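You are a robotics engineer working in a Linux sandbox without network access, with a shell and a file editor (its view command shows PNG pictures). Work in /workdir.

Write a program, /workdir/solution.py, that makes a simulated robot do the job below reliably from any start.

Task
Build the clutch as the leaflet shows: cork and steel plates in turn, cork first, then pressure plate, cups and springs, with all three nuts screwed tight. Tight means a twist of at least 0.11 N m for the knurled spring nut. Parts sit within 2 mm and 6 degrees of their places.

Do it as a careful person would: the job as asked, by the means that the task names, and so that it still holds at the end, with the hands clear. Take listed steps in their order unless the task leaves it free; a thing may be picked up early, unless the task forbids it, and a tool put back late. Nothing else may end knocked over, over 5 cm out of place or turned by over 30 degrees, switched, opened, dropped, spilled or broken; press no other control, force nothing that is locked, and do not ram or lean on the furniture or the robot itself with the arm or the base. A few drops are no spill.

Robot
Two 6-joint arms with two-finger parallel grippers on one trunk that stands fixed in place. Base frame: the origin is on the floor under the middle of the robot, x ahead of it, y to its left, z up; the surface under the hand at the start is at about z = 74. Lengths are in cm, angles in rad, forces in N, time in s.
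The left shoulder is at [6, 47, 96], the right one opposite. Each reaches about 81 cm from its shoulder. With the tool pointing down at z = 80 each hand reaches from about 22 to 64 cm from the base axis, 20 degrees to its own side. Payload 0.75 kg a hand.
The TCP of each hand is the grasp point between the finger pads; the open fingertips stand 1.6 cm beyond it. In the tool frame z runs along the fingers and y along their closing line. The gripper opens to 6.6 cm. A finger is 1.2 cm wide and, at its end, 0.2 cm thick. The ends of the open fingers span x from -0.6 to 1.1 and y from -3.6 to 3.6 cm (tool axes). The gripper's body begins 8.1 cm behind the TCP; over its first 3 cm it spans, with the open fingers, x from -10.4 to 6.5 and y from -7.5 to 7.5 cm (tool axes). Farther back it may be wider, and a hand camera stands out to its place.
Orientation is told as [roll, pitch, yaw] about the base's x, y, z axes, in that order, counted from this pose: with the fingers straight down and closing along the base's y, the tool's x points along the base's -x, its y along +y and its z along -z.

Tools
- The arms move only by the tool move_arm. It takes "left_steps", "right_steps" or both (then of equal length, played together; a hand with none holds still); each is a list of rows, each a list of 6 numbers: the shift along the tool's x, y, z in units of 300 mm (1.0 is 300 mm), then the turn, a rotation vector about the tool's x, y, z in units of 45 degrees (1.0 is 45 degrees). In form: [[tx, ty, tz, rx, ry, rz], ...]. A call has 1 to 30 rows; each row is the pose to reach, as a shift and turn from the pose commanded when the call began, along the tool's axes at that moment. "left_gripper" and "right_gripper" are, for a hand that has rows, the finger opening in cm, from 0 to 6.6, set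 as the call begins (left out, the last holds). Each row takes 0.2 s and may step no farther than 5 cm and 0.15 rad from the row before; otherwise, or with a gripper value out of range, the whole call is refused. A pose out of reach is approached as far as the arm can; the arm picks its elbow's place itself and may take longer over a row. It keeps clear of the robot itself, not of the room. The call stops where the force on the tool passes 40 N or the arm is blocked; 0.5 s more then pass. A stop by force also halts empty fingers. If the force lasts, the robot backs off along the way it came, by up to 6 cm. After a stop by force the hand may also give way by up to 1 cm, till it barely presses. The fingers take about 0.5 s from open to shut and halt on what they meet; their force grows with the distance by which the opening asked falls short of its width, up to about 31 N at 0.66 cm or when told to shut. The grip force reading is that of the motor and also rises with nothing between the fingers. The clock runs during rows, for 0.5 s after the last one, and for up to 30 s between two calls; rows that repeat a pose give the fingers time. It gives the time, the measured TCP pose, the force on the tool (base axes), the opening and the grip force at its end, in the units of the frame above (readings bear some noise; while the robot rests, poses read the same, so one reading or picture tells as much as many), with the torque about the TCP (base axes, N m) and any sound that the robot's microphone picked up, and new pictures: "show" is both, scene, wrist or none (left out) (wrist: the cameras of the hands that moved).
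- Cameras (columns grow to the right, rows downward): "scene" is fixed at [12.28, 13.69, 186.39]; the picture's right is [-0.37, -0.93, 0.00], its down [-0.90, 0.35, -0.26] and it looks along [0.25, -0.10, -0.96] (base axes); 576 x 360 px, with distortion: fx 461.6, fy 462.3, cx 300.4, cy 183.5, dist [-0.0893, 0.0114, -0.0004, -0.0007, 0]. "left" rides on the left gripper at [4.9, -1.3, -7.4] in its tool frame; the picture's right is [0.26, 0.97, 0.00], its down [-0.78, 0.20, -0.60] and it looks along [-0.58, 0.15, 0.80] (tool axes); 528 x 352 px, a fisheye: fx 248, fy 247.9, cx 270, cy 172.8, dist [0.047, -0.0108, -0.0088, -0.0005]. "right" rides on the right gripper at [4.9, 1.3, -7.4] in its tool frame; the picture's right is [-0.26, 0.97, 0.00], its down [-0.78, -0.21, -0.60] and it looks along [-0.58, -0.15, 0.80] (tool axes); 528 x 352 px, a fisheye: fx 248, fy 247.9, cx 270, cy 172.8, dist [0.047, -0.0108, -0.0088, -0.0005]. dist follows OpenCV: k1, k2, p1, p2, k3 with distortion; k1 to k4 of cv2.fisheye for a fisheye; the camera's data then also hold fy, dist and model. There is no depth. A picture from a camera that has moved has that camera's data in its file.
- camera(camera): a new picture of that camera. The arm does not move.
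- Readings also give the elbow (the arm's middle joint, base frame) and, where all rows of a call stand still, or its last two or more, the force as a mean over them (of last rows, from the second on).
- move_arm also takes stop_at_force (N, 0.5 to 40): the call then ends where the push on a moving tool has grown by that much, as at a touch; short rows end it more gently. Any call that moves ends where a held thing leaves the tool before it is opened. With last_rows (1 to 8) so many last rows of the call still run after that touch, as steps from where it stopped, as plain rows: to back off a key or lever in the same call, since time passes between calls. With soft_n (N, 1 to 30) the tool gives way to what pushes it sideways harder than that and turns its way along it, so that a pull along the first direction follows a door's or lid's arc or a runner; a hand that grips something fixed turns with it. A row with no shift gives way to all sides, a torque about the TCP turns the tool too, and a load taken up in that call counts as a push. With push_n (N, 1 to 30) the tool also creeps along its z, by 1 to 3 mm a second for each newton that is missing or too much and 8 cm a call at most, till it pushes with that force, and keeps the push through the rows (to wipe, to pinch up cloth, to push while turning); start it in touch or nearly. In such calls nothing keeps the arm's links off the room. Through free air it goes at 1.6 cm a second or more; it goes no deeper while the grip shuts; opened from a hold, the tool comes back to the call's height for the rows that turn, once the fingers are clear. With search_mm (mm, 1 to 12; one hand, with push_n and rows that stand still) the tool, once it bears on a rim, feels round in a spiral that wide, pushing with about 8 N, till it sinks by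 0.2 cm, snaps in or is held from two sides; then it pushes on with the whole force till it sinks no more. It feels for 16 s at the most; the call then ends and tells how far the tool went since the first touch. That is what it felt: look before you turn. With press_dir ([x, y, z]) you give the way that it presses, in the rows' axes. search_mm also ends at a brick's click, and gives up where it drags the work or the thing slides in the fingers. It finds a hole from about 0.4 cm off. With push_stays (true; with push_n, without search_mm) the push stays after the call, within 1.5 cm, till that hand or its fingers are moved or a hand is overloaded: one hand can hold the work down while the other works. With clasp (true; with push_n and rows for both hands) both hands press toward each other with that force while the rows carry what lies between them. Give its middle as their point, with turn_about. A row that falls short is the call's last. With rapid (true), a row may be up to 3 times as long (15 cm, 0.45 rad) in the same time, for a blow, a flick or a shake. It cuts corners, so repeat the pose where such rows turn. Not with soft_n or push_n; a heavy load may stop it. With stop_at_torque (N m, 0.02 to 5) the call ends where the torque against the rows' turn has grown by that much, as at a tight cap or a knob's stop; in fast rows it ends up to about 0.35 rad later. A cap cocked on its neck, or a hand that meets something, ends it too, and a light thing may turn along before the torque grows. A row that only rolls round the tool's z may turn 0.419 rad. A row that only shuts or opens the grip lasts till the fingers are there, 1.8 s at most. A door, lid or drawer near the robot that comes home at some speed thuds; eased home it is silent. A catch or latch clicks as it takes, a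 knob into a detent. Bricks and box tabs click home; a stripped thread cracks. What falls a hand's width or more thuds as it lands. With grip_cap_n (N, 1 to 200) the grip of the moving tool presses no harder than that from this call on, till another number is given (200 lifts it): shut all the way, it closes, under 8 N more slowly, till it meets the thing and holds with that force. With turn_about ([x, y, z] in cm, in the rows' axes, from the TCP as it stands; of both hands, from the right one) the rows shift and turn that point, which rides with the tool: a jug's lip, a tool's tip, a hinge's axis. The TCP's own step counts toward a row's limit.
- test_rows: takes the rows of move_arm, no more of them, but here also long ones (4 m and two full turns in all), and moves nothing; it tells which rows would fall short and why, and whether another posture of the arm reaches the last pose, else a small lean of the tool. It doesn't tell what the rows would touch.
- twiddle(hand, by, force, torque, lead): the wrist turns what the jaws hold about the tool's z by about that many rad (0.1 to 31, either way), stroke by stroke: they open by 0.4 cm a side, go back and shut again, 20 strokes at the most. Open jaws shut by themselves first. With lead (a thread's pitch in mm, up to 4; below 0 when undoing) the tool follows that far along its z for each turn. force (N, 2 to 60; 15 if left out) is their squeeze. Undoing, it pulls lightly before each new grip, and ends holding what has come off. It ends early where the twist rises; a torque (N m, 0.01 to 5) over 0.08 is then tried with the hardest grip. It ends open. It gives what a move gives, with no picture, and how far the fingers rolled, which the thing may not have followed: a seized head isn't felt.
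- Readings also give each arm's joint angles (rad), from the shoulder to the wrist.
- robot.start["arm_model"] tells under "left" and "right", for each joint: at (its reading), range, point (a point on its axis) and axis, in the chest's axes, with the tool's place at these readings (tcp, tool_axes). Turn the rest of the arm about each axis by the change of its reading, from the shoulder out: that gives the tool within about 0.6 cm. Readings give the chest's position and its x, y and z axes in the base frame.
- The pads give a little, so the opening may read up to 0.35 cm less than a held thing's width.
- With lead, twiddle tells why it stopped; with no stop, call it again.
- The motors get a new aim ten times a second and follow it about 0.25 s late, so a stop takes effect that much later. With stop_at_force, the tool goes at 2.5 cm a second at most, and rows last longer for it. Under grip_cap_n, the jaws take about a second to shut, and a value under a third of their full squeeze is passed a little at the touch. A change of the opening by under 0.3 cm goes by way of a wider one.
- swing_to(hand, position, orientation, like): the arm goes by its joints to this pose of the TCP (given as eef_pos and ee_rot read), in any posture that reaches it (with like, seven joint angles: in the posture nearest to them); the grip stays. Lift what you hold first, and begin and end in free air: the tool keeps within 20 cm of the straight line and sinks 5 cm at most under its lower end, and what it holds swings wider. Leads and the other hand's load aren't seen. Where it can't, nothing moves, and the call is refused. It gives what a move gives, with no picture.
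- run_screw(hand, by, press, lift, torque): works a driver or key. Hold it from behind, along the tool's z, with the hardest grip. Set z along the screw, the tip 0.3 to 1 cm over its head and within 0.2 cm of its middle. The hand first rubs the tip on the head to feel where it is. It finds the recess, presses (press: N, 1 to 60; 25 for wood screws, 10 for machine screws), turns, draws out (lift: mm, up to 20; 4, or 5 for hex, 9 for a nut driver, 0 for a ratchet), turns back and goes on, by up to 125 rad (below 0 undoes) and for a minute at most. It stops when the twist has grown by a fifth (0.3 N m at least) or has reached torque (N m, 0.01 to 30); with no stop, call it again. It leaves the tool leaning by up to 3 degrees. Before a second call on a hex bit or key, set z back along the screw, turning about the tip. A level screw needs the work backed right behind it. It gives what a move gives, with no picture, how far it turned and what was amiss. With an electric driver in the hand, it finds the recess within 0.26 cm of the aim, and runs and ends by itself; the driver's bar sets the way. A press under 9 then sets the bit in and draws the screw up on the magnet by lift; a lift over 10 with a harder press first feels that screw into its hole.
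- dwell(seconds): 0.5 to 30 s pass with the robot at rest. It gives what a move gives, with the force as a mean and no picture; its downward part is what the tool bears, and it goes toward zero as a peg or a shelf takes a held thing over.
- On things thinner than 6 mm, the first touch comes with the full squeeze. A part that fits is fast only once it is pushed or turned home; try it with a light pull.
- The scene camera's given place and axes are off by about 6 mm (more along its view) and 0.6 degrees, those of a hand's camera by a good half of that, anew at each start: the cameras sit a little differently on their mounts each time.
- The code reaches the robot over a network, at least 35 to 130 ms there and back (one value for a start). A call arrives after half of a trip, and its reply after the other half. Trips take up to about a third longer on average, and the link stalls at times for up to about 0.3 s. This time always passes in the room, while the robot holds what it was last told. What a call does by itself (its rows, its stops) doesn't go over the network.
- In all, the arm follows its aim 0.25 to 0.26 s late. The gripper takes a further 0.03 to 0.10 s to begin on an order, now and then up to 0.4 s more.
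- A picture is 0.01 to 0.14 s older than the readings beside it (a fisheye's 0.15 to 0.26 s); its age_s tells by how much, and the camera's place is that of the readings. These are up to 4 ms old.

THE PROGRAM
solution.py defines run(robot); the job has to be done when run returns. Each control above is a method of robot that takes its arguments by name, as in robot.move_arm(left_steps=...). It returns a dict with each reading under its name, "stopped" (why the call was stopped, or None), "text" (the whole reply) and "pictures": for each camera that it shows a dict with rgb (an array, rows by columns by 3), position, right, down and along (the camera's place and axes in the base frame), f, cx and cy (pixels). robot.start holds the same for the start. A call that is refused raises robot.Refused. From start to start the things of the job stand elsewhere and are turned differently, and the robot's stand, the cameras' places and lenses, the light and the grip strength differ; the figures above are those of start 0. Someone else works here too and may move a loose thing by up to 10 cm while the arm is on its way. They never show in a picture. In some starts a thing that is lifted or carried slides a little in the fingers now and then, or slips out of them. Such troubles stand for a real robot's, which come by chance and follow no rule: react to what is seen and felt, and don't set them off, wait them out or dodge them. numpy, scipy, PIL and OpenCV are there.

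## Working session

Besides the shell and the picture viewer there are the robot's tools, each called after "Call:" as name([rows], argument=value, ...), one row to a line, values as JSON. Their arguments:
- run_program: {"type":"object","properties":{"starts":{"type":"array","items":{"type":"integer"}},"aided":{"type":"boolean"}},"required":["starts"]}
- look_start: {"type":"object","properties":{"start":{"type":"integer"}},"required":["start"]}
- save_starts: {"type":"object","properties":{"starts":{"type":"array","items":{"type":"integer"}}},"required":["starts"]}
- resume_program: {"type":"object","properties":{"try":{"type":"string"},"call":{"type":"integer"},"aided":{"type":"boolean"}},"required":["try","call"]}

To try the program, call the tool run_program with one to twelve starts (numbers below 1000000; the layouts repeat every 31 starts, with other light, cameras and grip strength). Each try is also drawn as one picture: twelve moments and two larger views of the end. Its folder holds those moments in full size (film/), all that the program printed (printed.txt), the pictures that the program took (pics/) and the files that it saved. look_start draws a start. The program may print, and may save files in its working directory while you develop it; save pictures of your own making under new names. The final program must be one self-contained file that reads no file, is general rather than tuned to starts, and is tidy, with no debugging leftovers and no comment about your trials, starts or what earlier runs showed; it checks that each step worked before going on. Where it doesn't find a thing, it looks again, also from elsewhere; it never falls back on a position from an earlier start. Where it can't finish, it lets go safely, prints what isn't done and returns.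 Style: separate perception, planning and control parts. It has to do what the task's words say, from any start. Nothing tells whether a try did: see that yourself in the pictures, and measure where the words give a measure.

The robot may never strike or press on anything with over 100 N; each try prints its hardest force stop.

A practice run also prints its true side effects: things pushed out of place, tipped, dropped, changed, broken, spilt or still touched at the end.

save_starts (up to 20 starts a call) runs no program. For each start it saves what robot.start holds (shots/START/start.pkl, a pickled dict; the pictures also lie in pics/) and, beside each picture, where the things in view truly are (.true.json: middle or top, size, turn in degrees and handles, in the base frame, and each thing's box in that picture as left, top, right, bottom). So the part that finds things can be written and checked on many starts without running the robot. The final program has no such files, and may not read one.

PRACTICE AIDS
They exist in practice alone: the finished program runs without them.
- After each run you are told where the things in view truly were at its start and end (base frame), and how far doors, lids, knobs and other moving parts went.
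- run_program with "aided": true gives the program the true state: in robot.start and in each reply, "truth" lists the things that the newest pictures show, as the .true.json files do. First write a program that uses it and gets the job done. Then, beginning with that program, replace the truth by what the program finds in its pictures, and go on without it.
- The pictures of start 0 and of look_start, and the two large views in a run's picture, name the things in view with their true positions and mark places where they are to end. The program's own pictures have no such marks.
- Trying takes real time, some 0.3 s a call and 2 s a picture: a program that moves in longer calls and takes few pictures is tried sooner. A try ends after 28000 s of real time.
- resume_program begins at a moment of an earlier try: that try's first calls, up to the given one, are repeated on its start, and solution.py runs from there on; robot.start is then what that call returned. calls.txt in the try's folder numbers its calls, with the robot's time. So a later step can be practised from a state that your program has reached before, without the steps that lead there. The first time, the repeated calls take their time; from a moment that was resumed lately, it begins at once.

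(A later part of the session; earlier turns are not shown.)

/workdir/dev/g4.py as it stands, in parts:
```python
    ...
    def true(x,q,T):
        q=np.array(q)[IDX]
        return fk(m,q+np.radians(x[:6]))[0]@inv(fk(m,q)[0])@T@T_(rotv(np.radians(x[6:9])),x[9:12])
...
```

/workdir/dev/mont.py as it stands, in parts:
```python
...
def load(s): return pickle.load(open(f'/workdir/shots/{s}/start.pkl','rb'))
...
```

```bash
cd /workdir && grep -E "MOVE|ASIDE|SETBACK|IMPASSE|sight|gap [0-9.]+ of|identify|SEAT|LAID|STOPPED|put miss|held" runs/023_start24/notes.txt | awk '/SEAT/{f=1} f' | cut -c1-215 | sed 's/lean /l/; s/ plate//' | grep -v "held.*cork" | awk '/SEAT steel/{n++} n>=1' | head -90
```

```text
[53] SEAT steel sim 172 real 254
[53] MOVE steel 1.62 left 0 True [36.5  -4.56 76.41] yaw -13.3 l0.8
[54] sight steel [36.72 -4.59 76.4 ] yaw -13.4 l0.4 0.76 231 [ 0.22 -0.03 -0.01] ('TRUE', [36.7, -4.7, 76.4], -104.0, 0)
[55] sight steel [36.71 -4.59 76.39] yaw -13.4 l0.6 0.76 219 [-0.01 -0.   -0.01] ('TRUE', [36.7, -4.7, 76.4], -104.0, 0)
[59] gap 1.29 of 1.3450000000000002 [-0.19  0.25 -0.04  0.  ]
[60] held [ 0.24  0.01 -0.11 -0.98  0.52  0.26] 0.74 171 gap 1.29 [36.74 -4.69 80.84] yaw 46.4 l0.2 ('TRUE', [36.8, -4.8, 80.8], -104.0, 0)
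[61] held [-0.01 -0.    0.01  0.1   0.13 -0.02] 0.69 171 gap 1.29 [50.48 17.66 86.48] yaw -178.6 l0.5 ('TRUE', [50.8, 17.3, 86.4], 31.0, 1)
[63] held [ 0.   -0.   -0.01  0.03 -0.09  0.03] 0.78 171 gap 1.29 [50.57 18.25 83.52] yaw -178.2 l0.2 ('TRUE', [50.8, 17.9, 83.4], 31.0, 0)
[65] held [ 0.   -0.    0.    0.09 -0.1   0.04] 0.75 171 gap 1.29 [50.5  18.17 81.4 ] yaw -178.8 l0.3 ('TRUE', [50.8, 17.8, 81.3], 31.0, 0)
[71] LAID steel hang -0.02 [ 0.   -0.09  4.65] yaw 30.5 l0.4 want [0.  0.  4.7] yaw 30.0 lean 0.0 0.68 175 ('TRUE', [50.7, 17.8, 78.5], 31.0, 0) ('TRUE', [50.7, 17.8, 78.3], -89.0, 0)
[71] SEAT cork sim 215 real 318
[71] MOVE cork 0.37 left 0 True [35.61 59.2  76.62] yaw 17.9 l0.3
[72] sight cork [35.61 59.34 76.74] yaw 18.0 l0.3 0.72 232 [-0.    0.13  0.12] ('TRUE', [36.5, 59.1, 76.5], -103.0, 0)
[73] sight cork [35.6  59.34 76.71] yaw 18.0 l0.2 0.71 226 [-0.    0.   -0.03] ('TRUE', [36.5, 59.1, 76.5], -103.0, 0)
[79] gap 1.68 of 1.8099999999999996 [ 0.07 -0.01  0.01  0.  ]
[80] held [ 0.06 -0.01 -0.04 -0.1   0.06  0.15] 0.66 187 gap 1.68 [35.51 59.25 81.21] yaw -102.4 l0.1 ('TRUE', [36.4, 59.1, 80.9], -103.0, 0)
[81] held [-0.01  0.01  0.02 -0.07  0.1  -0.09] 0.68 188 gap 1.68 [50.74 18.54 86.04] yaw -148.2 l0.6 ('TRUE', [51.0, 18.2, 85.9], -149.0, 0)
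[83] held [-0.    0.01  0.01 -0.08 -0.03 -0.02] 0.69 189 gap 1.68 [50.45 18.2  83.29] yaw -148.6 l0.5 ('TRUE', [50.7, 17.9, 83.1], -149.0, 1)
[87] held [ 0.    0.    0.01 -0.01  0.03 -0.04] 0.69 189 gap 1.68 [50.43 18.21 81.57] yaw -148.7 l0.4 ('TRUE', [50.6, 17.9, 81.4], -149.0, 1)
[93] LAID cork hang 0.01 [-0.   -0.11  4.98] yaw -0.0 l0.4 want [0. 0. 5.] yaw 0.0 lean 0.0 0.63 199 ('TRUE', [50.7, 17.8, 78.8], -149.0, 0) ('TRUE', [50.7, 17.8, 78.3], -89.0, 0)
[93] SEAT steel sim 247 real 354
[93] MOVE steel 2.77 right 0 False [ 50.28 -18.24  76.34] yaw -20.9 l0.8
[95] sight steel [ 50.2  -18.17  76.47] yaw -19.4 l0.2 0.76 228 [-0.08  0.07  0.13] ('TRUE', [50.3, -18.5, 76.4], -110.0, 0)
[96] sight steel [ 50.17 -18.19  76.43] yaw -19.3 l0.1 0.70 223 [-0.03 -0.02 -0.04] ('TRUE', [50.3, -18.5, 76.4], -110.0, 0)
[100] gap 1.25 of 1.3450000000000002 [-0.04 -0.   -0.02  0.01]
[101] held [ 0.09 -0.01 -0.1   0.3  -0.18  1.96] 0.68 171 gap 1.25 [ 50.18 -18.34  81.  ] yaw 158.8 l0.1 ('TRUE', [50.3, -18.7, 80.9], -112.0, 0)
[102] held [ 0.    0.01 -0.01 -0.06 -0.05  0.06] 0.67 171 gap 1.25 [33.67  1.04 80.91] yaw 150.5 l0.3 ('TRUE', [33.9, 0.9, 80.8], -120.0, 1)
[104] put miss [-0.06  0.13 -0.08  0.01]
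[106] sight steel [33.58  0.98 76.26] yaw 150.4 l2.9 0.75 221 [-0.01  0.01 -0.24] ('TRUE', [33.8, 0.8, 76.2], -120.0, 3)
[106] MOVE steel 0.73 left 0 True [33.58  0.98 76.26] yaw 150.4 l2.9
[108] sight steel [33.75  0.84 76.2 ] yaw 150.3 l2.8 0.84 227 [ 0.17 -0.14 -0.06] ('TRUE', [33.8, 0.8, 76.2], -120.0, 3)
[109] sight steel [33.76  0.82 76.24] yaw 150.4 l2.8 0.81 222 [ 0.01 -0.02  0.04] ('TRUE', [33.8, 0.8, 76.2], -120.0, 3)
[115] gap 1.27 of 1.3450000000000002 [ 0.01  0.02  0.15 -0.  ]
[116] held [-0.   -0.   -0.02 -0.88 -0.25  0.  ] 0.72 168 gap 1.27 [33.74  0.97 80.7 ] yaw 150.8 l2.8 ('TRUE', [33.8, 0.9, 80.7], -120.0, 3)
[117] held [ 0.    0.    0.01  0.03 -0.04 -0.1 ] 0.74 168 gap 1.27 [50.5  17.65 86.22] yaw -178.9 l0.3 ('TRUE', [50.8, 17.3, 86.1], -89.0, 1)
[119] held [-0.    0.   -0.    0.07 -0.08 -0.04] 0.78 168 gap 1.27 [50.46 18.09 83.31] yaw -178.5 l0.4 ('TRUE', [50.7, 17.8, 83.2], -89.0, 1)
[120] held [ 0.   -0.    0.    0.08 -0.02 -0.02] 0.76 168 gap 1.27 [50.48 18.12 81.38] yaw -178.4 l0.5 ('TRUE', [50.8, 17.8, 81.3], -89.0, 1)
[126] LAID steel hang -0.04 [-0.03 -0.04  5.15] yaw 30.3 l0.1 want [0.  0.  5.2] yaw 30.0 lean 0.0 0.73 173 ('TRUE', [50.7, 17.9, 79.0], -90.0, 0) ('TRUE', [50.7, 17.9, 78.3], -90.0, 0)
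[126] SEAT cork sim 317 real 440
[126] MOVE cork 0.40 left 0 True [49.11 57.75 76.72] yaw -21.1 l0.2
[127] sight cork [49.12 57.91 76.73] yaw -21.0 l0.4 0.70 238 [0.02 0.15 0.01] ('TRUE', [50.0, 57.5, 76.5], -82.0, 0)
[128] sight cork [49.09 57.93 76.74] yaw -21.1 l0.2 0.70 227 [-0.04  0.02  0.01] ('TRUE', [50.0, 57.5, 76.5], -82.0, 0)
[132] gap 1.69 of 1.8099999999999996 [ 0.19  0.01  0.04 -0.  ]
[133] held [ 0.27 -0.02 -0.1   0.13  0.01 -2.37] 0.64 186 gap 1.69 [48.71 57.79 81.17] yaw -79.0 l0.1 ('TRUE', [49.6, 57.4, 80.8], -80.0, 0)
[134] held [ 0.01  0.02  0.05  0.24 -0.16 -0.36] 0.66 184 gap 1.69 [50.3  18.31 86.09] yaw -148.8 l0.0 ('TRUE', [50.6, 18.0, 85.9], -150.0, 0)
[136] held [-0.    0.01  0.01 -0.05  0.03 -0.04] 0.68 183 gap 1.69 [50.49 18.21 83.47] yaw -149.4 l0.3 ('TRUE', [50.8, 17.9, 83.3], -150.0, 0)
[137] held [-0.01  0.01  0.01  0.02  0.1  -0.04] 0.70 183 gap 1.69 [50.51 18.25 81.53] yaw -149.1 l0.5 ('TRUE', [50.7, 17.9, 81.4], -150.0, 0)
[144] LAID cork hang 0.03 [-0.03 -0.08  5.51] yaw 0.1 l0.3 want [0.  0.  5.5] yaw 0.0 lean 0.0 0.62 215 ('TRUE', [50.7, 17.9, 79.3], -150.0, 0) ('TRUE', [50.7, 17.9, 78.3], -90.0, 0)
[144] SEAT steel sim 349 real 482
[144] MOVE steel 3.03 right -15 False [ 36.62 -18.37  76.48] yaw 5.2 l0.9
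[146] sight steel [ 36.43 -18.1   76.87] yaw 4.2 l3.6 0.42 219 [-0.19  0.26  0.39] ('TRUE', [36.7, -18.4, 76.8], -85.0, 9)
[146] SETBACK the steel is not where it was
[149] identify steel [ 36.6  -18.24  76.82] yaw 5.0 l8.4 0.47 282 ('TRUE', [36.7, -18.4, 76.8], -85.0, 9)
[149] MOVE steel 2.85 right 0 False [ 36.6  -18.24  76.82] yaw 5.0 l8.4
[150] sight steel [ 36.56 -18.22  76.81] yaw 5.2 l9.3 0.52 230 [-0.03  0.02 -0.01] ('TRUE', [36.7, -18.4, 76.8], -85.0, 9)
[151] sight steel [ 36.56 -18.18  76.81] yaw 5.2 l9.3 0.56 215 [-0.01  0.04  0.  ] ('TRUE', [36.7, -18.4, 76.8], -85.0, 9)
[156] gap 1.27 of 1.3450000000000002 [-0.06 -0.1   0.11  0.  ]
[157] held [-0.05 -0.01 -0.05 -0.24 -0.3  -0.56] 0.50 171 gap 1.27 [ 36.52 -18.21  81.23] yaw -174.2 l9.4 ('TRUE', [36.6, -18.4, 81.1], -84.0, 9)
[158] held [-0.01 -0.    0.02 -0.02  0.05 -0.32] 0.56 171 gap 1.27 [33.39  0.98 80.87] yaw 150.9 l0.5 ('TRUE', [33.6, 0.8, 80.8], -119.0, 1)
[161] put miss [-0.1   0.11 -0.02  0.  ]
[163] sight steel [33.64  1.01 76.32] yaw 150.5 l3.3 0.57 222 [ 0.01  0.02 -0.18] ('TRUE', [33.8, 0.8, 76.3], -120.0, 4)
[163] MOVE steel 0.73 left 0 True [33.64  1.01 76.32] yaw 150.5 l3.3
[165] sight steel [33.79  0.9  76.32] yaw 150.6 l4.0 0.45 229 [ 0.15 -0.11 -0.  ] ('TRUE', [33.8, 0.8, 76.3], -120.0, 4)
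[166] sight steel [33.81  0.88 76.29] yaw 150.5 l4.2 0.40 222 [ 0.02 -0.01 -0.02] ('TRUE', [33.8, 0.8, 76.3], -120.0, 4)
[166] SETBACK the steel is not where it was
[169] identify steel [33.76  0.85 76.25] yaw -29.5 l3.2 0.47 282 ('TRUE', [33.8, 0.8, 76.3], -120.0, 4)
[169] MOVE steel 0.81 left 0 True [33.76  0.85 76.25] yaw -29.5 l3.2
[170] sight steel [33.77  0.91 76.23] yaw -29.4 l4.0 0.41 239 [ 0.01  0.06 -0.02] ('TRUE', [33.8, 0.8, 76.3], -120.0, 4)
[170] SETBACK the steel is not where it was
[173] identify steel [33.74  0.87 76.28] yaw -29.6 l3.1 0.46 282 ('TRUE', [33.8, 0.8, 76.3], -120.0, 4)
[173] MOVE steel 0.96 left 0 True [33.74  0.87 76.28] yaw -29.6 l3.1
[174] sight steel [33.74  0.97 76.27] yaw -29.3 l4.0 0.56 233 [ 0.    0.09 -0.02] ('TRUE', [33.8, 0.8, 76.3], -120.0, 4)
[175] sight steel [33.77  0.97 76.27] yaw -29.3 l4.2 0.57 218 [ 0.02  0.   -0.  ] ('TRUE', [33.8, 0.8, 76.3], -120.0, 4)
[182] gap 0.01 of 1.3450000000000002 [-0.03 -0.06 -0.88 -0.  ]
[183] SETBACK the fingers missed the steel
[186] identify steel [33.75  0.84 76.23] yaw -29.3 l3.7 0.53 282 ('TRUE', [33.8, 0.8, 76.3], -120.0, 4)
[186] MOVE steel 1.10 left 0 True [33.75  0.84 76.23] yaw -29.3 l3.7
[187] sight steel [33.81  0.86 76.28] yaw -29.9 l4.0 0.53 211 [0.05 0.02 0.06] ('TRUE', [33.8, 0.8, 76.3], -120.0, 4)
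[188] sight steel [33.77  0.84 76.28] yaw -29.5 l4.2 0.48 207 [-0.04 -0.02 -0.01] ('TRUE', [33.8, 0.8, 76.3], -120.0, 4)
[192] gap 1.39 of 1.3450000000000002 [ 0.03 -0.15  0.24 -0.  ]
[193] held [-0.46  0.15 -0.17  2.82 -1.92  0.04] 0.53 159 gap 1.38 [33.65  0.66 80.36] yaw -30.0 l7.1 ('TRUE', [33.7, 0.6, 80.3], -97.0, 7)
[194] held [-0.14  0.01  0.06 -0.67 -0.19 -0.22] 0.54 163 gap 1.40 [50.72 18.22 86.33] yaw 1.4 l0.7 ('TRUE', [51.0, 17.9, 86.2], -64.0, 1)
[196] held [-0.01 -0.   -0.01 -0.22  0.27 -0.43] 0.57 162 gap 1.40 [50.34 18.12 83.28] yaw 1.3 l0.3 ('TRUE', [50.6, 17.8, 83.1], -64.0, 0)
[197] held [ 0.    0.   -0.   -0.12 -0.26 -0.01] 0.56 161 gap 1.40 [50.34 18.12 81.52] yaw 1.1 l0.2 ('TRUE', [50.6, 17.8, 81.4], -65.0, 0)
[206] LAID steel hang 0.71 [ 0.06 -0.21  6.19] yaw 30.0 l2.9 want [0.  0.  5.7] yaw 30.0 lean 0.0 0.54 188 ('TRUE', [50.5, 17.8, 80.0], -65.0, 3) ('TRUE', [50.7, 17.9, 78.3], -90.0, 0)
[207] LAID steel hang 0.74 [ 0.09 -0.24  6.19] yaw 29.0 l3.3 want [0.  0.  5.7] yaw 30.0 lean 0.0 0.55 282 ('TRUE', [50.5, 17.8, 80.0], -65.0, 3) ('TRUE', [50.7, 17.9, 78.3], -90.0, 0)
[214] LAID steel hang 0.83 [-0.07  0.21  6.23] yaw 32.1 l4.0 want [0.  0.  5.7] yaw 30.0 lean 0.0 0.50 194 ('TRUE', [50.9, 17.9, 80.1], -67.0, 5) ('TRUE', [50.7, 17.9, 78.3], -90.0, 0)
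[215] LAID steel hang 0.80 [-0.    0.22  6.16] yaw 26.1 l4.6 want [0.  0.  5.7] yaw 30.0 lean 0.0 0.55 277 ('TRUE', [50.9, 17.9, 80.1], -67.0, 5) ('TRUE', [50.7, 17.9, 78.3], -90.0, 0)
[222] LAID steel hang 1.39 [ 0.08 -0.25  6.71] yaw 26.1 l5.1 want [0.  0.  5.7] yaw 30.0 lean 0.0 0.48 149 ('TRUE', [50.4, 17.7, 80.1], -66.0, 7) ('TRUE', [50.7, 17.9, 78.3], -90.0, 0)
[223] LAID steel hang 1.11 [ 0.07 -0.24  6.3 ] yaw 40.4 l6.9 want [0.  0.  5.7] yaw 30.0 lean 0.0 0.59 277 ('TRUE', [50.4, 17.7, 80.1], -66.0, 7) ('TRUE', [50.7, 17.9, 78.3], -90.0, 0)
```

```bash
cd /workdir && cat dev/u2.py | head -20; cat > dev/t1.py <<'E'
import pickle,sys,numpy as np
p=sys.argv[1];a,b=int(sys.argv[2]),int(sys.argv[3]);nm=sys.argv[4]
f=open('/workdir/runs/'+p+'/log.pkl','rb');n=0
while n<=b:
    name,kw,r=pickle.load(f)
    if n>=a and isinstance(r,dict):
        h='left' if 'left_steps' in kw else 'right'
        P=np.array(r[h+'_eef_pos'])
        t=sorted([t for t in r.get('truth') or [] if nm in t['name']],key=lambda t:np.linalg.norm(np.array(t['centre'])-P))[:1]
        print(n,h[0],len(kw.get(h+'_steps',[])),r[h+'_eef_pos'],r[h+'_ee_rot'],'gap',r[h+'_finger_gap'],'F',r[h+'_contact_force'],[(x['centre'],x['yaw'],x['tilt']) for x in t],(r['stopped'] or '')[:60])
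    n+=1
E
python3 dev/t1.py 023_start24 175 193 steel; cd dev; python3 u2.py 0 0 528 352 1 023_start24:109,146,188,193
```

```text
from lib import *
# crops: run k,k,k  x0 y0 w h zoom
ims=[];x0,y0,w,h,z=map(int,sys.argv[1:6])
for a in sys.argv[6:]:
    run,ks=a.split(':');L=read_log(run)
    ks=range(*map(int,ks.split('-'))) if '-' in ks else map(int,ks.split(','))
    for k in ks:
        for c,d in L[k][2].get('pictures',{}).items():
            if c!='scene': ims.append(label(up(np.ascontiguousarray(d['rgb'][y0:y0+h,x0:x0+w]),z),str(k)))
save('a',grid(ims,max(1,1600//(w*z))))
175 l 5 [37.78, 0.26, 79.31] [-0.065, 0.045, 1.501] gap 4.01 F [0.3, -0.3, 1.0] [([33.8, 0.8, 76.3], -120.0, 4)] 
176 l 2 [37.67, 0.56, 77.99] [-0.057, 0.037, 1.496] gap 2.32 F [-0.5, 2.3, 0.9] [([33.8, 0.8, 76.3], -120.0, 4)] 
177 l 1 [37.79, 0.42, 78.03] [-0.064, 0.043, 1.485] gap 2.32 F [-0.7, 0.5, -0.7] [([33.9, 0.7, 76.3], -120.0, 4)] 
178 l 2 [37.97, 0.2, 77.98] [-0.072, 0.056, 1.496] gap 2.3 F [-0.9, 2.0, 7.1] [([33.9, 0.8, 76.5], -120.0, 11)] 
179 l 2 [38.02, 0.19, 77.92] [-0.065, 0.061, 1.492] gap 2.3 F [-2.1, 2.6, 11.1] [([33.9, 0.8, 76.5], -120.0, 13)] 
180 l 1 [37.91, 0.27, 77.99] [-0.056, 0.06, 1.492] gap 2.3 F [2.3, -2.7, -0.2] [([33.8, 0.8, 76.3], -120.0, 4)] 
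181 l 1 [37.76, 0.43, 77.97] [-0.045, 0.053, 1.492] gap 2.3 F [0.3, -0.8, -0.5] [([33.8, 0.8, 76.3], -120.0, 4)] 
182 l 3 [37.81, 0.45, 77.98] [-0.049, 0.053, 1.494] gap 0.01 F [0.9, -2.7, -0.6] [([33.8, 0.8, 76.3], -120.0, 4)] 
183 l 3 [37.82, 0.46, 77.94] [-0.047, 0.056, 1.496] gap 2.03 F [1.1, -2.0, 1.0] [([33.8, 0.8, 76.3], -120.0, 5)] 
184 l 6 [37.77, 0.59, 82.42] [-0.045, 0.052, 1.503] gap 1.99 F [0.3, 0.5, -2.7] [([33.8, 0.8, 76.3], -120.0, 4)] 
185 l 24 [32.56, 0.4, 92.54] [0.086, 0.086, -1.069] gap 6.59 F [1.5, -2.4, -1.6] [([33.8, 0.8, 76.3], -120.0, 4)] 
186 l 6 [33.03, -0.52, 87.02] [0.082, 0.101, -1.089] gap 6.59 F [-2.0, 5.2, 0.3] [([33.8, 0.8, 76.3], -120.0, 4)] 
187 l 9 [37.69, -0.79, 81.84] [0.064, -0.047, -1.648] gap 4.02 F [0.8, -1.1, 1.4] [([33.8, 0.8, 76.3], -120.0, 4)] 
188 l 5 [37.77, -0.38, 79.13] [0.06, -0.044, -1.656] gap 4.02 F [0.8, -0.5, 0.6] [([33.8, 0.8, 76.3], -120.0, 4)] 
189 l 1 [37.72, -0.33, 78.22] [0.056, -0.044, -1.656] gap 2.3 F [0.3, -0.1, 1.4] [([33.8, 0.8, 76.3], -120.0, 4)] 
190 l 2 [37.82, -0.45, 77.81] [0.061, -0.052, -1.648] gap 2.32 F [-1.1, 1.8, 5.8] [([33.9, 0.8, 76.5], -120.0, 12)] 
191 l 2 [37.73, -0.41, 77.13] [0.054, -0.045, -1.646] gap 2.3 F [-0.7, 0.7, 1.1] [([34.3, 1.6, 76.2], -120.0, 6)] 
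192 l 3 [37.74, -0.25, 76.92] [0.052, -0.04, -1.648] gap 1.39 F [-1.2, 1.1, 0.9] [([33.9, 0.4, 76.4], -98.0, 7)] 
193 l 5 [37.56, 0.01, 80.77] [0.046, -0.031, -1.648] gap 1.38 F [-1.1, -0.1, -2.3] [([33.7, 0.6, 80.3], -97.0, 7)] 
```

View /workdir/v/a.png

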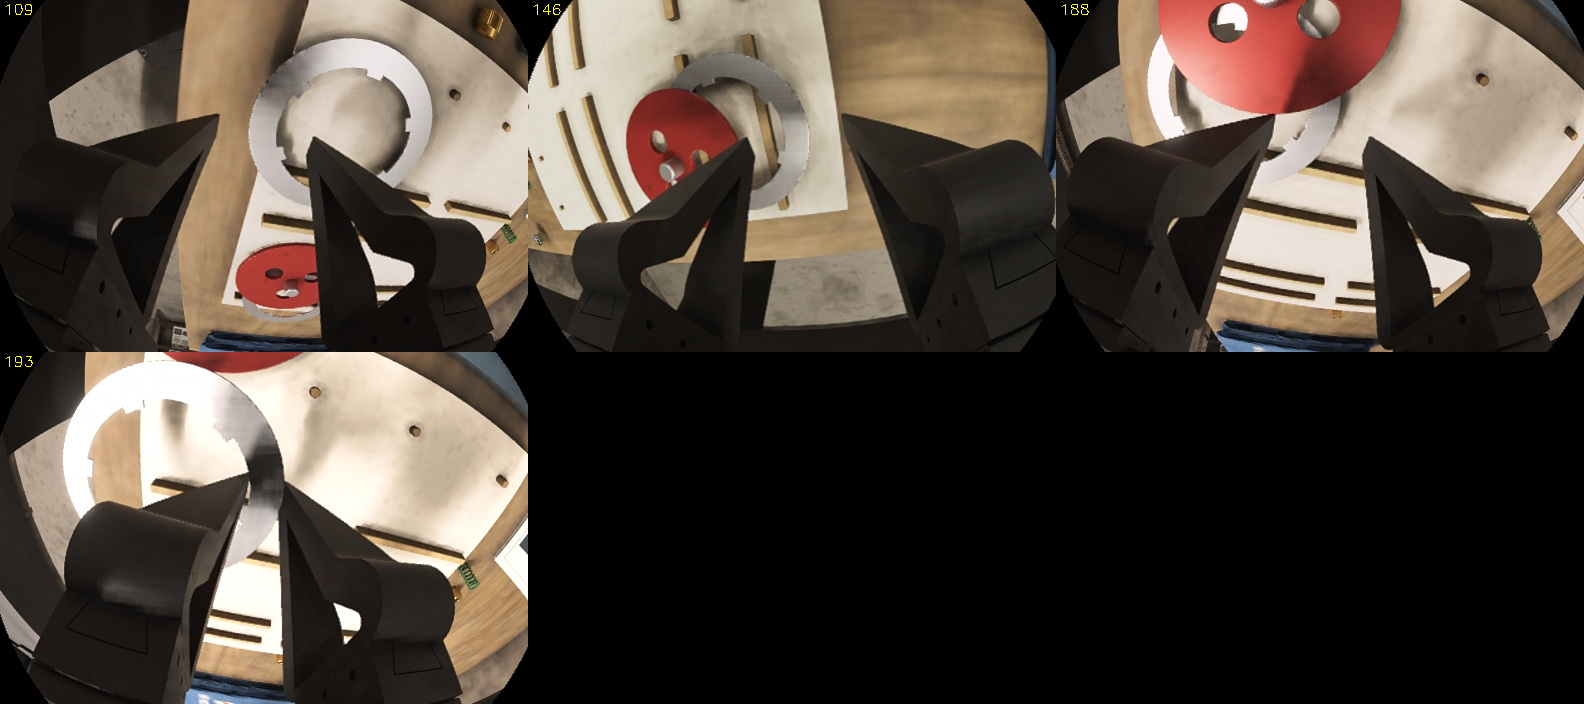

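```bash
cd /workdir && grep -E "suspect|identify|STOCK" runs/023_start24/notes.txt | head -12 | cut -c1-170; cat > dev/t2.py <<'E'
import pickle,sys,numpy as np
p=sys.argv[1];nm=sys.argv[2]
f=open('/workdir/runs/'+p+'/log.pkl','rb');n=0;last=None
while True:
    try: name,kw,r=pickle.load(f)
    except EOFError: break
    if isinstance(r,dict):
        t=[(x['centre'],x['yaw'],x['tilt']) for x in r.get('truth') or [] if nm in x['name']]
        if t and (last is None or np.linalg.norm(np.array(t[0][0])-last[0][0])>.35): print(n,t,end=' | ');last=t
    n+=1
print()
E
python3 dev/t2.py 023_start24 pressure;python3 dev/t2.py 023_start0 pressure; grep -E "pressure|SETBACK" runs/023_start0/notes.txt | grep -v "^\[.*held" | cut -c1-190 | head -40
```

```text
[24] suspect pressure plate 0.71 [ 34.91 -13.09  76.46] yaw 32.8 lean 1.0
[24] suspect steel plate 0.63 [ 50.28 -18.24  76.34] yaw -20.9 lean 0.8
[24] suspect steel plate 0.61 [36.5  -4.56 76.41] yaw -13.3 lean 0.8
[24] suspect steel plate 0.51 [ 36.54 -18.38  76.37] yaw 5.7 lean 1.0
[25] identify steel plate [ 36.62 -18.37  76.48] yaw 5.2 lean 0.9 0.55 282 ('TRUE', [36.7, -18.5, 76.4], -85.0, 0)
[25] suspect cork plate 0.68 [35.61 59.2  76.62] yaw 17.9 lean 0.3
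[25] suspect cork plate 0.63 [34.1  45.46 76.55] yaw -27.4 lean 0.3
[25] suspect cork plate 0.62 [49.11 57.75 76.72] yaw -21.1 lean 0.2
[25] suspect cork plate 0.62 [47.71 43.96 76.44] yaw -15.2 lean 0.3
[25] suspect spring cup 0.30 [61.   46.36 75.4 ] yaw 0.0 lean 0.0
[27] identify spring cup [60.75 46.45 75.08] yaw -0.0 lean 0.2 0.55 67 ('TRUE', [61.4, 45.9, 75.0], 43.0, 0)
[27] suspect spring cup 0.24 [28.   19.36 75.4 ] yaw 0.0 lean 0.0
0 [([35.0, -13.3, 77.3], -177.0, 0)] | 60 [([35.5, -14.2, 77.0], -179.0, 9)] | 157 [([35.5, -14.1, 81.3], -179.0, 9)] | 158 [([35.0, 5.0, 81.6], 146.0, 1)] | 159 [([35.1, 5.3, 78.6], 146.0, 0)] | 160 [([35.1, 5.2, 77.6], 146.0, 1)] | 161 [([35.3, 5.0, 77.3], 145.0, 1)] | 162 [([35.3, 5.0, 76.8], 145.0, 4)] | 178 [([35.5, 4.9, 77.1], 145.0, 5)] | 182 [([35.0, 5.6, 76.8], 137.0, 4)] | 190 [([35.0, 5.7, 77.3], 132.0, 8)] | 191 [([34.7, 5.4, 78.5], 137.0, 27)] | 192 [([34.1, 9.1, 76.0], 130.0, 14)] | 193 [([34.0, 9.9, 75.8], 128.0, 12)] | 
0 [([46.4, -23.3, 77.0], 92.0, 10)] | 157 [([45.6, -22.2, 79.1], 86.0, 39)] | 158 [([38.7, -13.8, 76.2], -15.0, 180)] | 
[24] suspect pressure plate 0.73 [ 46.7  -23.81  76.28] yaw -58.0 lean 8.1
[202] SEAT pressure plate sim 497 real 679
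[202] MOVE pressure plate 2.74 right 42 True [ 46.7  -23.81  76.28] yaw -58.0 lean 8.1
[204] sight pressure plate [ 46.98 -23.11  76.35] yaw -55.0 lean 9.2 0.08 135 [0.29 0.7  0.07] ('TRUE', [38.7, -13.8, 76.2], -15.0, 180)
[204] SETBACK the pressure plate is not where it was
[206] suspect pressure plate 0.64 [ 38.84 -14.02  76.82] yaw 14.4 lean 1.2
[206] MOVE pressure plate 2.20 left 30 True [ 38.84 -14.02  76.82] yaw 14.4 lean 1.2
[208] sight pressure plate [ 38.98 -14.18  77.13] yaw 14.9 lean 0.3 0.69 137 [ 0.14 -0.16  0.31] ('TRUE', [38.7, -13.8, 76.2], -15.0, 180)
[209] sight pressure plate [ 38.9  -13.98  76.98] yaw 14.9 lean 0.2 0.68 134 [-0.08  0.2  -0.15] ('TRUE', [38.7, -13.8, 76.2], -15.0, 180)
[216] SETBACK the fingers missed the pressure plate
[219] suspect pressure plate 0.73 [ 38.89 -14.07  76.83] yaw 14.8 lean 0.3
[219] MOVE pressure plate 3.03 right 42 True [ 38.89 -14.07  76.83] yaw 14.8 lean 0.3
[220] sight pressure plate [ 38.87 -13.95  77.05] yaw 14.3 lean 0.7 0.71 122 [-0.01  0.12  0.22] ('TRUE', [38.7, -13.8, 76.2], -15.0, 180)
[221] sight pressure plate [ 38.87 -13.94  77.04] yaw 15.0 lean 0.5 0.72 140 [-0.    0.01 -0.01] ('TRUE', [38.7, -13.8, 76.2], -15.0, 180)
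[226] SETBACK the fingers missed the pressure plate
[228] suspect pressure plate 0.71 [ 38.9  -14.08  76.83] yaw 14.9 lean 0.3
[228] MOVE pressure plate 3.04 right 42 True [ 38.9  -14.08  76.83] yaw 14.9 lean 0.3
[229] sight pressure plate [ 38.81 -13.82  77.  ] yaw 15.0 lean 0.1 0.78 112 [-0.09  0.27  0.17] ('TRUE', [38.7, -13.8, 76.2], -15.0, 180)
[230] sight pressure plate [ 38.78 -13.82  77.03] yaw 14.9 lean 0.1 0.70 140 [-0.02 -0.    0.03] ('TRUE', [38.7, -13.8, 76.2], -15.0, 180)
[235] SETBACK the fingers missed the pressure plate
[237] suspect pressure plate 0.71 [ 38.89 -14.04  76.82] yaw 14.9 lean 0.2
[237] MOVE pressure plate 3.06 right 42 True [ 38.89 -14.04  76.82] yaw 14.9 lean 0.2
[238] sight pressure plate [ 38.71 -14.02  76.95] yaw 14.8 lean 0.2 0.74 121 [-0.17  0.02  0.14] ('TRUE', [38.7, -13.8, 76.2], -15.0, 180)
[239] sight pressure plate [ 38.7  -14.03  76.94] yaw 14.7 lean 0.2 0.71 133 [-0.01 -0.01 -0.02] ('TRUE', [38.7, -13.8, 76.2], -15.0, 180)
[245] SETBACK the fingers missed the pressure plate
[247] suspect pressure plate 0.72 [ 38.88 -14.09  76.82] yaw 14.8 lean 0.4
[247] MOVE pressure plate 3.21 left 30 True [ 38.88 -14.09  76.82] yaw 14.8 lean 0.4
[249] sight pressure plate [ 38.92 -14.03  77.07] yaw 14.6 lean 0.2 0.71 140 [0.04 0.05 0.25] ('TRUE', [38.7, -13.8, 76.2], -15.0, 180)
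[250] sight pressure plate [ 38.93 -14.06  77.06] yaw 14.7 lean 0.2 0.71 134 [ 0.   -0.03 -0.01] ('TRUE', [38.7, -13.8, 76.2], -15.0, 180)
[255] SETBACK the fingers missed the pressure plate
[258] suspect pressure plate 0.71 [ 38.89 -14.04  76.82] yaw 15.0 lean 0.1
[258] MOVE pressure plate 3.46 left 42 True [ 38.89 -14.04  76.82] yaw 15.0 lean 0.1
[260] sight pressure plate [ 38.9  -14.03  77.07] yaw 14.5 lean 0.1 0.74 126 [0.   0.01 0.25] ('TRUE', [38.7, -13.8, 76.2], -15.0, 180)
[261] sight pressure plate [ 38.87 -14.    76.93] yaw 14.4 lean 0.3 0.74 128 [-0.02  0.04 -0.15] ('TRUE', [38.7, -13.8, 76.2], -15.0, 180)
[267] SETBACK the fingers missed the pressure plate
[267] IMPASSE the fingers missed the pressure plate
```

```bash
cd /workdir && grep -E "MOVE|ASIDE|SETBACK|IMPASSE|gap [0-9.]+ of|identify|SEAT|LAID|STOPPED|put miss|held|suspect" runs/023_start11/notes.txt | awk '/SEAT/{f=1} f' | cut -c1-200 | sed 's/lean /l/; s/ plate//; s/TRUE//g; s/want .* lean 0.0//' | awk '/SEAT steel/{n++} n>=1' | head -75;  python3 dev/t2.py 023_start11 pressure
```

```text
[59] SEAT steel sim 202 real 287
[59] MOVE steel 7.87 right 0 False [ 51.08 -20.77  76.5 ] yaw -16.0 l3.0
[66] gap 1.26 of 1.3450000000000002 [ 0.    0.07 -0.03 -0.  ]
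[67] SETBACK the steel slipped out
[68] STOPPED stopped in row 2 (right hand): the held thing left the tool; the commanded pose is now the measured one
[68] SETBACK a part slipped out of the fingers
[70] suspect steel 0.68 [ 50.25 -21.19  76.27] yaw -16.8 l2.5
[70] suspect steel 0.32 [35.92 -7.27 75.  ] yaw 28.2 l8.5
[71] identify steel [36.68 -7.74 75.43] yaw -28.8 l2.7 0.14 282 ('', [36.5, -7.6, 76.4], -99.0, 0)
[71] MOVE steel 7.93 right 0 False [ 37.47 -21.75  76.46] yaw 8.9 l0.5
[78] gap 1.3 of 1.3450000000000002 [ 0.01 -0.02  0.04 -0.  ]
[79] held [-0.   -0.01 -0.03  0.26  0.11 -0.06] 0.54 171 gap 1.30 [ 37.55 -21.76  80.93] yaw 68.8 l0.6 ('', [37.6, -21.4, 80.9], -80.0, 0)
[80] held [ 0.01 -0.01 -0.02 -0.18 -0.31  0.07] 0.65 172 gap 1.30 [41.77  1.68 80.09] yaw 164.3 l0.4 ('', [41.6, 2.1, 80.1], 15.0, 0)
[83] put miss [-0.16 -0.09 -0.73  0.  ]
[85] MOVE steel 3.85 left 0 True [41.62  2.12 75.47] yaw 165.0 l0.3
[96] gap 1.25 of 1.3450000000000002 [ 0.    0.24 -0.28  0.  ]
[97] STOPPED stopped in row 4 (left hand): the held thing left the tool; the commanded pose is now the measured one
[97] SETBACK a part slipped out of the fingers
[99] suspect steel 0.45 [40.97  1.44 75.9 ] yaw -17.2 l3.3
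[100] identify steel [41.04  1.41 75.75] yaw -16.2 l1.4 0.53 282 ('', [40.9, 1.8, 75.5], 14.0, 0)
[100] suspect steel 0.42 [36.1  -8.1  77.48] yaw 26.0 l2.3
[102] identify steel [36.13 -8.47 77.24] yaw -10.4 l1.0 0.42 282 ('', [36.5, -7.6, 76.4], -99.0, 0)
[102] MOVE steel 1.62 left 0 True [41.04  1.41 75.75] yaw -16.2 l1.4
[110] gap 1.23 of 1.3450000000000002 [-0.33  0.43 -0.49  0.  ]
[111] held [-0.31 -0.02 -0.29 -0.51 -1.32  1.67] 0.56 172 gap 1.23 [41.05  1.46 80.09] yaw 161.5 l0.4 ('', [40.9, 1.8, 79.8], 22.0, 0)
[112] held [ 0.01 -0.01 -0.01  0.06  0.21  0.09] 0.57 172 gap 1.23 [47.12 18.63 86.23] yaw -60.4 l1.2 ('', [46.8, 19.0, 86.0], 160.0, 1)
[114] held [-0.   -0.    0.   -0.01  0.04  0.02] 0.58 172 gap 1.23 [47.   18.92 83.55] yaw -59.6 l0.5 ('', [46.7, 19.3, 83.3], 161.0, 0)
[115] held [ 0.   -0.   -0.01  0.06 -0.12  0.06] 0.59 172 gap 1.23 [47.03 18.98 81.45] yaw -59.8 l0.3 ('', [46.7, 19.4, 81.2], 161.0, 0)
[122] LAID steel hang 1.49 [-0.04 -0.07  6.12] yaw 33.7 l1.0  0.66 214 ('', [46.7, 19.4, 80.1], 161.0, 2) ('', [46.8, 19.3, 78.3], -89.0, 0)
[123] LAID steel hang 1.66 [-0.11 -0.11  6.2 ] yaw 26.5 l2.1  0.70 247 ('', [46.7, 19.4, 80.1], 161.0, 2) ('', [46.8, 19.3, 78.3], -89.0, 0)
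[130] LAID steel hang 1.72 [0.18 0.11 6.2 ] yaw 38.0 l2.9  0.82 187 ('', [46.9, 19.1, 80.0], 159.0, 3) ('', [46.8, 19.3, 78.3], -89.0, 0)
[131] LAID steel hang 1.64 [0.24 0.12 6.17] yaw 38.4 l2.2  0.79 282 ('', [46.9, 19.1, 80.0], 159.0, 3) ('', [46.8, 19.3, 78.3], -89.0, 0)
[138] LAID steel hang -0.04 [-0.02 -0.1   4.64] yaw 29.5 l0.3  0.78 112 ('', [46.7, 19.3, 78.5], 150.0, 0) ('', [46.8, 19.3, 78.3], -89.0, 0)
[138] SEAT cork sim 408 real 531
[138] MOVE cork 0.43 left 0 True [52.33 41.37 76.5 ] yaw -11.4 l0.2
[144] gap 1.68 of 1.8099999999999996 [ 0.16  0.    0.1  -0.  ]
[145] held [ 0.03 -0.02 -0.09 -0.42  0.29 -0.31] 0.61 186 gap 1.68 [52.19 41.47 81.24] yaw -11.1 l0.2 ('', [51.6, 41.9, 81.0], -70.0, 0)
[146] held [ 0.05  0.01 -0.01 -0.13 -0.15 -0.57] 0.65 185 gap 1.68 [47.36 19.02 86.37] yaw -149.1 l0.2 ('', [47.0, 19.4, 86.1], 152.0, 0)
[148] held [-0.    0.01  0.01 -0.1  -0.02 -0.03] 0.68 185 gap 1.68 [47.23 18.85 83.49] yaw -149.7 l0.3 ('', [46.9, 19.3, 83.2], 151.0, 0)
[149] held [-0.    0.01  0.   -0.08 -0.02 -0.05] 0.69 184 gap 1.68 [47.14 18.82 81.5 ] yaw -150.2 l0.5 ('', [46.8, 19.2, 81.2], 150.0, 1)
[153] LAID cork hang -0.00 [-0.01 -0.08  4.96] yaw 0.1 l0.5  0.69 198 ('', [46.7, 19.3, 78.8], 151.0, 0) ('', [46.8, 19.3, 78.3], -89.0, 0)
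[153] SEAT steel sim 436 real 561
[153] MOVE steel 7.97 right 0 False [ 50.25 -21.19  76.27] yaw -16.8 l2.5
[159] gap 1.26 of 1.3450000000000002 [-0.   -0.03 -0.16 -0.  ]
[160] held [ 0.06  0.   -0.06  0.4   0.4   0.16] 0.54 173 gap 1.26 [ 50.3  -21.27  81.1 ] yaw -16.5 l0.5 ('', [50.4, -20.7, 80.9], -106.0, 0)
[161] held [-0.01 -0.01  0.28 -4.12 -0.94 -0.21] 0.66 176 gap 1.26 [41.87  1.99 79.78] yaw 165.0 l3.8 ('', [41.7, 2.3, 79.8], 76.0, 4)
[164] put miss [-0.07  0.08 -0.11  0.01]
[166] MOVE steel 4.09 left 0 True [41.5   2.05 75.47] yaw 164.2 l0.5
[178] gap 0.0 of 1.3450000000000002 [-0.19  0.18 -0.46 -0.01]
[179] SETBACK the fingers missed the steel
[181] suspect steel 0.46 [41.4   2.08 75.83] yaw -16.3 l1.8
[182] identify steel [41.46  2.04 75.71] yaw -16.1 l1.2 0.57 282 ('', [41.3, 2.4, 75.5], 75.0, 0)
[182] suspect steel 0.41 [36.26 -7.95 77.47] yaw -12.5 l2.7
[184] identify steel [36.29 -8.31 77.23] yaw -12.8 l2.6 0.42 282 ('', [36.7, -7.5, 76.4], -100.0, 0)
[184] MOVE steel 1.81 left 0 True [41.46  2.04 75.71] yaw -16.1 l1.2
[195] gap 1.26 of 1.3450000000000002 [ 0.04  0.03 -0.28  0.  ]
[196] held [-0.08  0.    0.07  0.88 -0.84  1.2 ] 0.58 168 gap 1.25 [41.38  2.01 80.13] yaw 102.6 l1.1 ('', [41.2, 2.4, 79.9], 73.0, 1)
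[197] held [-0.01 -0.01  0.02 -0.22  0.35  0.19] 0.74 169 gap 1.25 [47.08 18.7  86.31] yaw 179.9 l0.7 ('', [46.7, 19.1, 86.1], 150.0, 0)
[199] held [-0.    0.    0.01 -0.08  0.25  0.11] 0.76 168 gap 1.25 [47.19 18.82 83.52] yaw -179.8 l0.3 ('', [46.8, 19.2, 83.3], 151.0, 0)
[200] held [ 0.   -0.01 -0.    0.03  0.01 -0.04] 0.79 168 gap 1.25 [47.07 18.88 81.47] yaw -179.7 l0.4 ('', [46.7, 19.3, 81.3], 151.0, 0)
[205] LAID steel hang 1.24 [0.03 0.17 6.16] yaw 23.1 l3.7  0.77 223 ('', [47.0, 19.2, 80.0], 144.0, 3) ('', [46.8, 19.3, 78.3], -89.0, 0)
[206] LAID steel hang 1.25 [0.01 0.21 6.19] yaw 22.9 l3.5  0.82 268 ('', [47.0, 19.2, 80.0], 144.0, 3) ('', [46.8, 19.3, 78.3], -89.0, 0)
[213] LAID steel hang 1.48 [ 0.21 -0.1   6.11] yaw 26.1 l7.6  0.83 145 ('', [46.8, 19.0, 80.0], 147.0, 7) ('', [46.8, 19.3, 78.3], -89.0, 0)
[214] LAID steel hang 1.41 [ 0.27 -0.02  6.11] yaw 26.2 l6.7  0.77 271 ('', [46.8, 19.0, 80.0], 147.0, 7) ('', [46.8, 19.3, 78.3], -89.0, 0)
[221] LAID steel hang 1.20 [0.04 0.21 6.16] yaw 24.0 l3.2  0.85 221 ('', [47.0, 19.2, 80.0], 145.0, 4) ('', [46.8, 19.3, 78.3], -89.0, 0)
[222] LAID steel hang 1.29 [0.   0.21 6.25] yaw 24.1 l3.2  0.82 260 ('', [47.0, 19.2, 80.0], 145.0, 4) ('', [46.8, 19.3, 78.3], -89.0, 0)
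[228] LAID steel hang 1.51 [-0.19 -0.35  6.26] yaw 25.6 l6.1  0.53 119 ('', [46.5, 19.4, 80.4], 144.0, 11) ('', [46.8, 19.3, 78.3], -89.0, 0)
[229] LAID steel hang 1.83 [ 0.04 -0.23  6.46] yaw 28.8 l7.7  0.46 277 ('', [46.5, 19.4, 80.4], 144.0, 11) ('', [46.8, 19.3, 78.3], -89.0, 0)
[236] LAID steel hang 1.09 [-0.12 -0.2   6.12] yaw 28.1 l2.2  0.73 148 ('', [46.5, 19.4, 80.0], 143.0, 2) ('', [46.8, 19.3, 78.3], -89.0, 0)
[237] LAID steel hang 1.14 [-0.03 -0.27  6.12] yaw 22.7 l3.0  0.77 282 ('', [46.5, 19.4, 80.0], 143.0, 2) ('', [46.8, 19.3, 78.3], -89.0, 0)
[244] LAID steel hang 1.69 [0.14 0.03 6.46] yaw 26.3 l5.8  0.51 186 ('', [46.9, 19.0, 80.2], 145.0, 13) ('', [46.8, 19.3, 78.3], -89.0, 0)
[245] LAID steel hang 2.22 [0.25 0.17 6.42] yaw 23.3 l13.5  0.76 282 ('', [46.9, 19.0, 80.2], 145.0, 13) ('', [46.8, 19.3, 78.3], -89.0, 0)
[252] IMPASSE the steel does not sit in its place
0 [([36.1, -8.2, 77.3], -129.0, 0)] | 
```

```bash
cd /workdir && grep PROBE runs/023_start11/notes.txt | cut -c1-420; python3 - <<'E'
import json,glob,numpy as np
for s in range(31):
    T={}
    for p in glob.glob(f'/workdir/shots/{s}/pics/*.true.json'):
        d=json.load(open(p)); d=d if isinstance(d,list) else d.get('things',d)
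        for t in d:
            if 'plate' in t['name']: T[tuple(t['centre'])]=t
    L=list(T.values())
    out=[]
    for i,a in enumerate(L):
        for b in L[:i]:
            d=np.hypot(*(np.array(a['centre'])-b['centre'])[:2])
            if d<11.0: out.append('%s%.1f/%d-%s%.1f/%d:%.1f'%(a['name'][0],a['centre'][2],a['tilt'],b['name'][0],b['centre'][2],b['tilt'],d))
    print(s,len(L),*out)
E
```

```text
[253] PROBE 10 77 0 0 left hand would fall short: row 18, 19, 20, 21, 22, 23, 24, 25, 26, 27, 28, 29, 30 (row 18: the arm would meet the robot's body; short by 1.3 cm and 0.0 rad; no clear posture reaches the last pose from here)
[253] PROBE 10 77 1.5707963267948966 0 left hand would fall short: row 18, 19, 20, 21, 22, 23, 24, 25, 26, 27, 28, 29, 30 (row 18: the arm would meet the robot's body; short by 1.1 cm and 0.0 rad; no clear posture reaches the last pose from here)
[253] PROBE 10 77 -1.8 0 left hand would fall short: row 17, 18, 19, 20, 21, 22, 23, 24, 25, 26, 27, 28, 29, 30 (row 17: the arm would meet the robot's body; short by 0.5 cm and 0.0 rad; no clear posture reaches the last pose from here)
[253] PROBE -10 77 -0.5 0 left hand would fall short: row 1, 2, 3, 4, 5, 6, 7, 8, 9, 10, 17, 18, 19, 20, 21, 22, 23, 24, 25, 26, 27, 28, 29, 30 (row 1: joint 2 at its end (1 is at the shoulder); short by 4.8 cm and 0.035 rad; no clear posture reaches the last pose from here)
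[253] PROBE -10 79 -0.4 0.6 left hand would fall short: row 11, 12, 13, 14, 15, 16, 17, 18, 19, 20, 21, 22, 23, 24, 25, 26, 27, 28, 29, 30 (row 11: the arm would meet the robot's body; short by 1.2 cm and 0.0 rad; no clear posture reaches the last pose from here)
[253] PROBE 10 79 0 0.6 left hand would fall short: row 10, 11, 12, 13, 14, 15, 16, 17, 18, 19, 20, 21, 22, 23, 24, 25, 26, 27, 28, 29, 30 (row 10: the arm would meet the robot's body; short by 0.5 cm and 0.0 rad; no clear posture reaches the last pose from here)
[253] PROBE 10 85 0 0.6 left hand would fall short: row 20, 21, 22, 23, 24, 25, 26, 27, 28, 29, 30 (row 20: the arm would meet the robot's body; short by 0.4 cm and 0.0 rad; no clear posture reaches the last pose from here)
[253] PROBE 30 77 0 0 left hand would fall short: row 17, 18, 19, 20, 21, 22, 23, 24, 25, 26, 27, 28, 29, 30 (row 17: the arm would meet the robot's body; short by 0.4 cm and 0.0 rad; no clear posture reaches the last pose from here)
[253] PROBE 30 77 -1.5707963267948966 0 left hand would fall short: row 18, 19, 20, 21, 22, 23, 24, 25, 26, 27, 28, 29, 30 (row 18: the arm would meet the robot's body; short by 1.2 cm and 0.0 rad; no clear posture reaches the last pose from here)
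[253] PROBE 10 90 0 0 every row is in reach
[253] PROBE 10 77 -2.8 0 left hand would fall short: row 17, 18, 19, 20, 21, 22, 23, 24, 25, 26, 27, 28, 29, 30 (row 17: the arm would meet the robot's body; short by 0.7 cm and 0.0 rad; no clear posture reaches the last pose from here)
0 8 p77.0/10-s76.4/0:6.4
1 8 p77.2/2-s76.4/0:5.3
2 8 p76.9/8-s76.7/8:5.3
3 8 p77.3/0-s76.4/0:1.3
4 8 p76.8/7-s76.7/7:6.2
5 8
6 8 p77.3/0-s76.4/0:3.4
7 8 p77.0/9-s76.4/0:8.9
8 8 p77.0/9-s76.4/0:10.6 p77.0/9-s76.4/0:10.9
9 8 p77.2/2-s76.4/0:7.9 p77.2/2-s76.4/0:9.2
10 8 p77.0/9-s76.4/0:10.4
11 8 p77.3/0-s76.4/0:0.7
12 8 p77.2/1-s76.4/0:7.1
13 8 p77.2/2-s76.4/0:5.6
14 8 p77.0/9-s76.7/7:5.4
15 8 p77.2/1-s76.4/0:8.3
16 8 p77.0/9-s76.4/0:10.5
17 8 p77.3/0-s76.4/0:1.2
18 8 p77.1/11-s76.4/0:7.1
19 8 p77.2/1-s76.4/0:9.0
20 8 p77.2/12-s76.4/0:8.8 p77.2/12-s76.4/0:8.0
21 8 p77.3/0-s76.4/0:1.2
22 8 p77.1/9-s76.4/0:5.8
23 8 p77.3/0-s76.4/0:1.2
24 8 p77.3/0-s76.4/0:8.8 p77.3/0-s76.4/0:5.5
25 8 p77.3/0-s76.4/0:9.1 p77.3/0-s76.4/0:7.0
26 8 p77.3/0-s76.4/0:2.5
27 8 p76.9/9-s76.4/0:10.2
28 8
29 8 p77.3/0-s76.4/0:0.8
30 8 p77.0/10-s76.4/0:10.8
```

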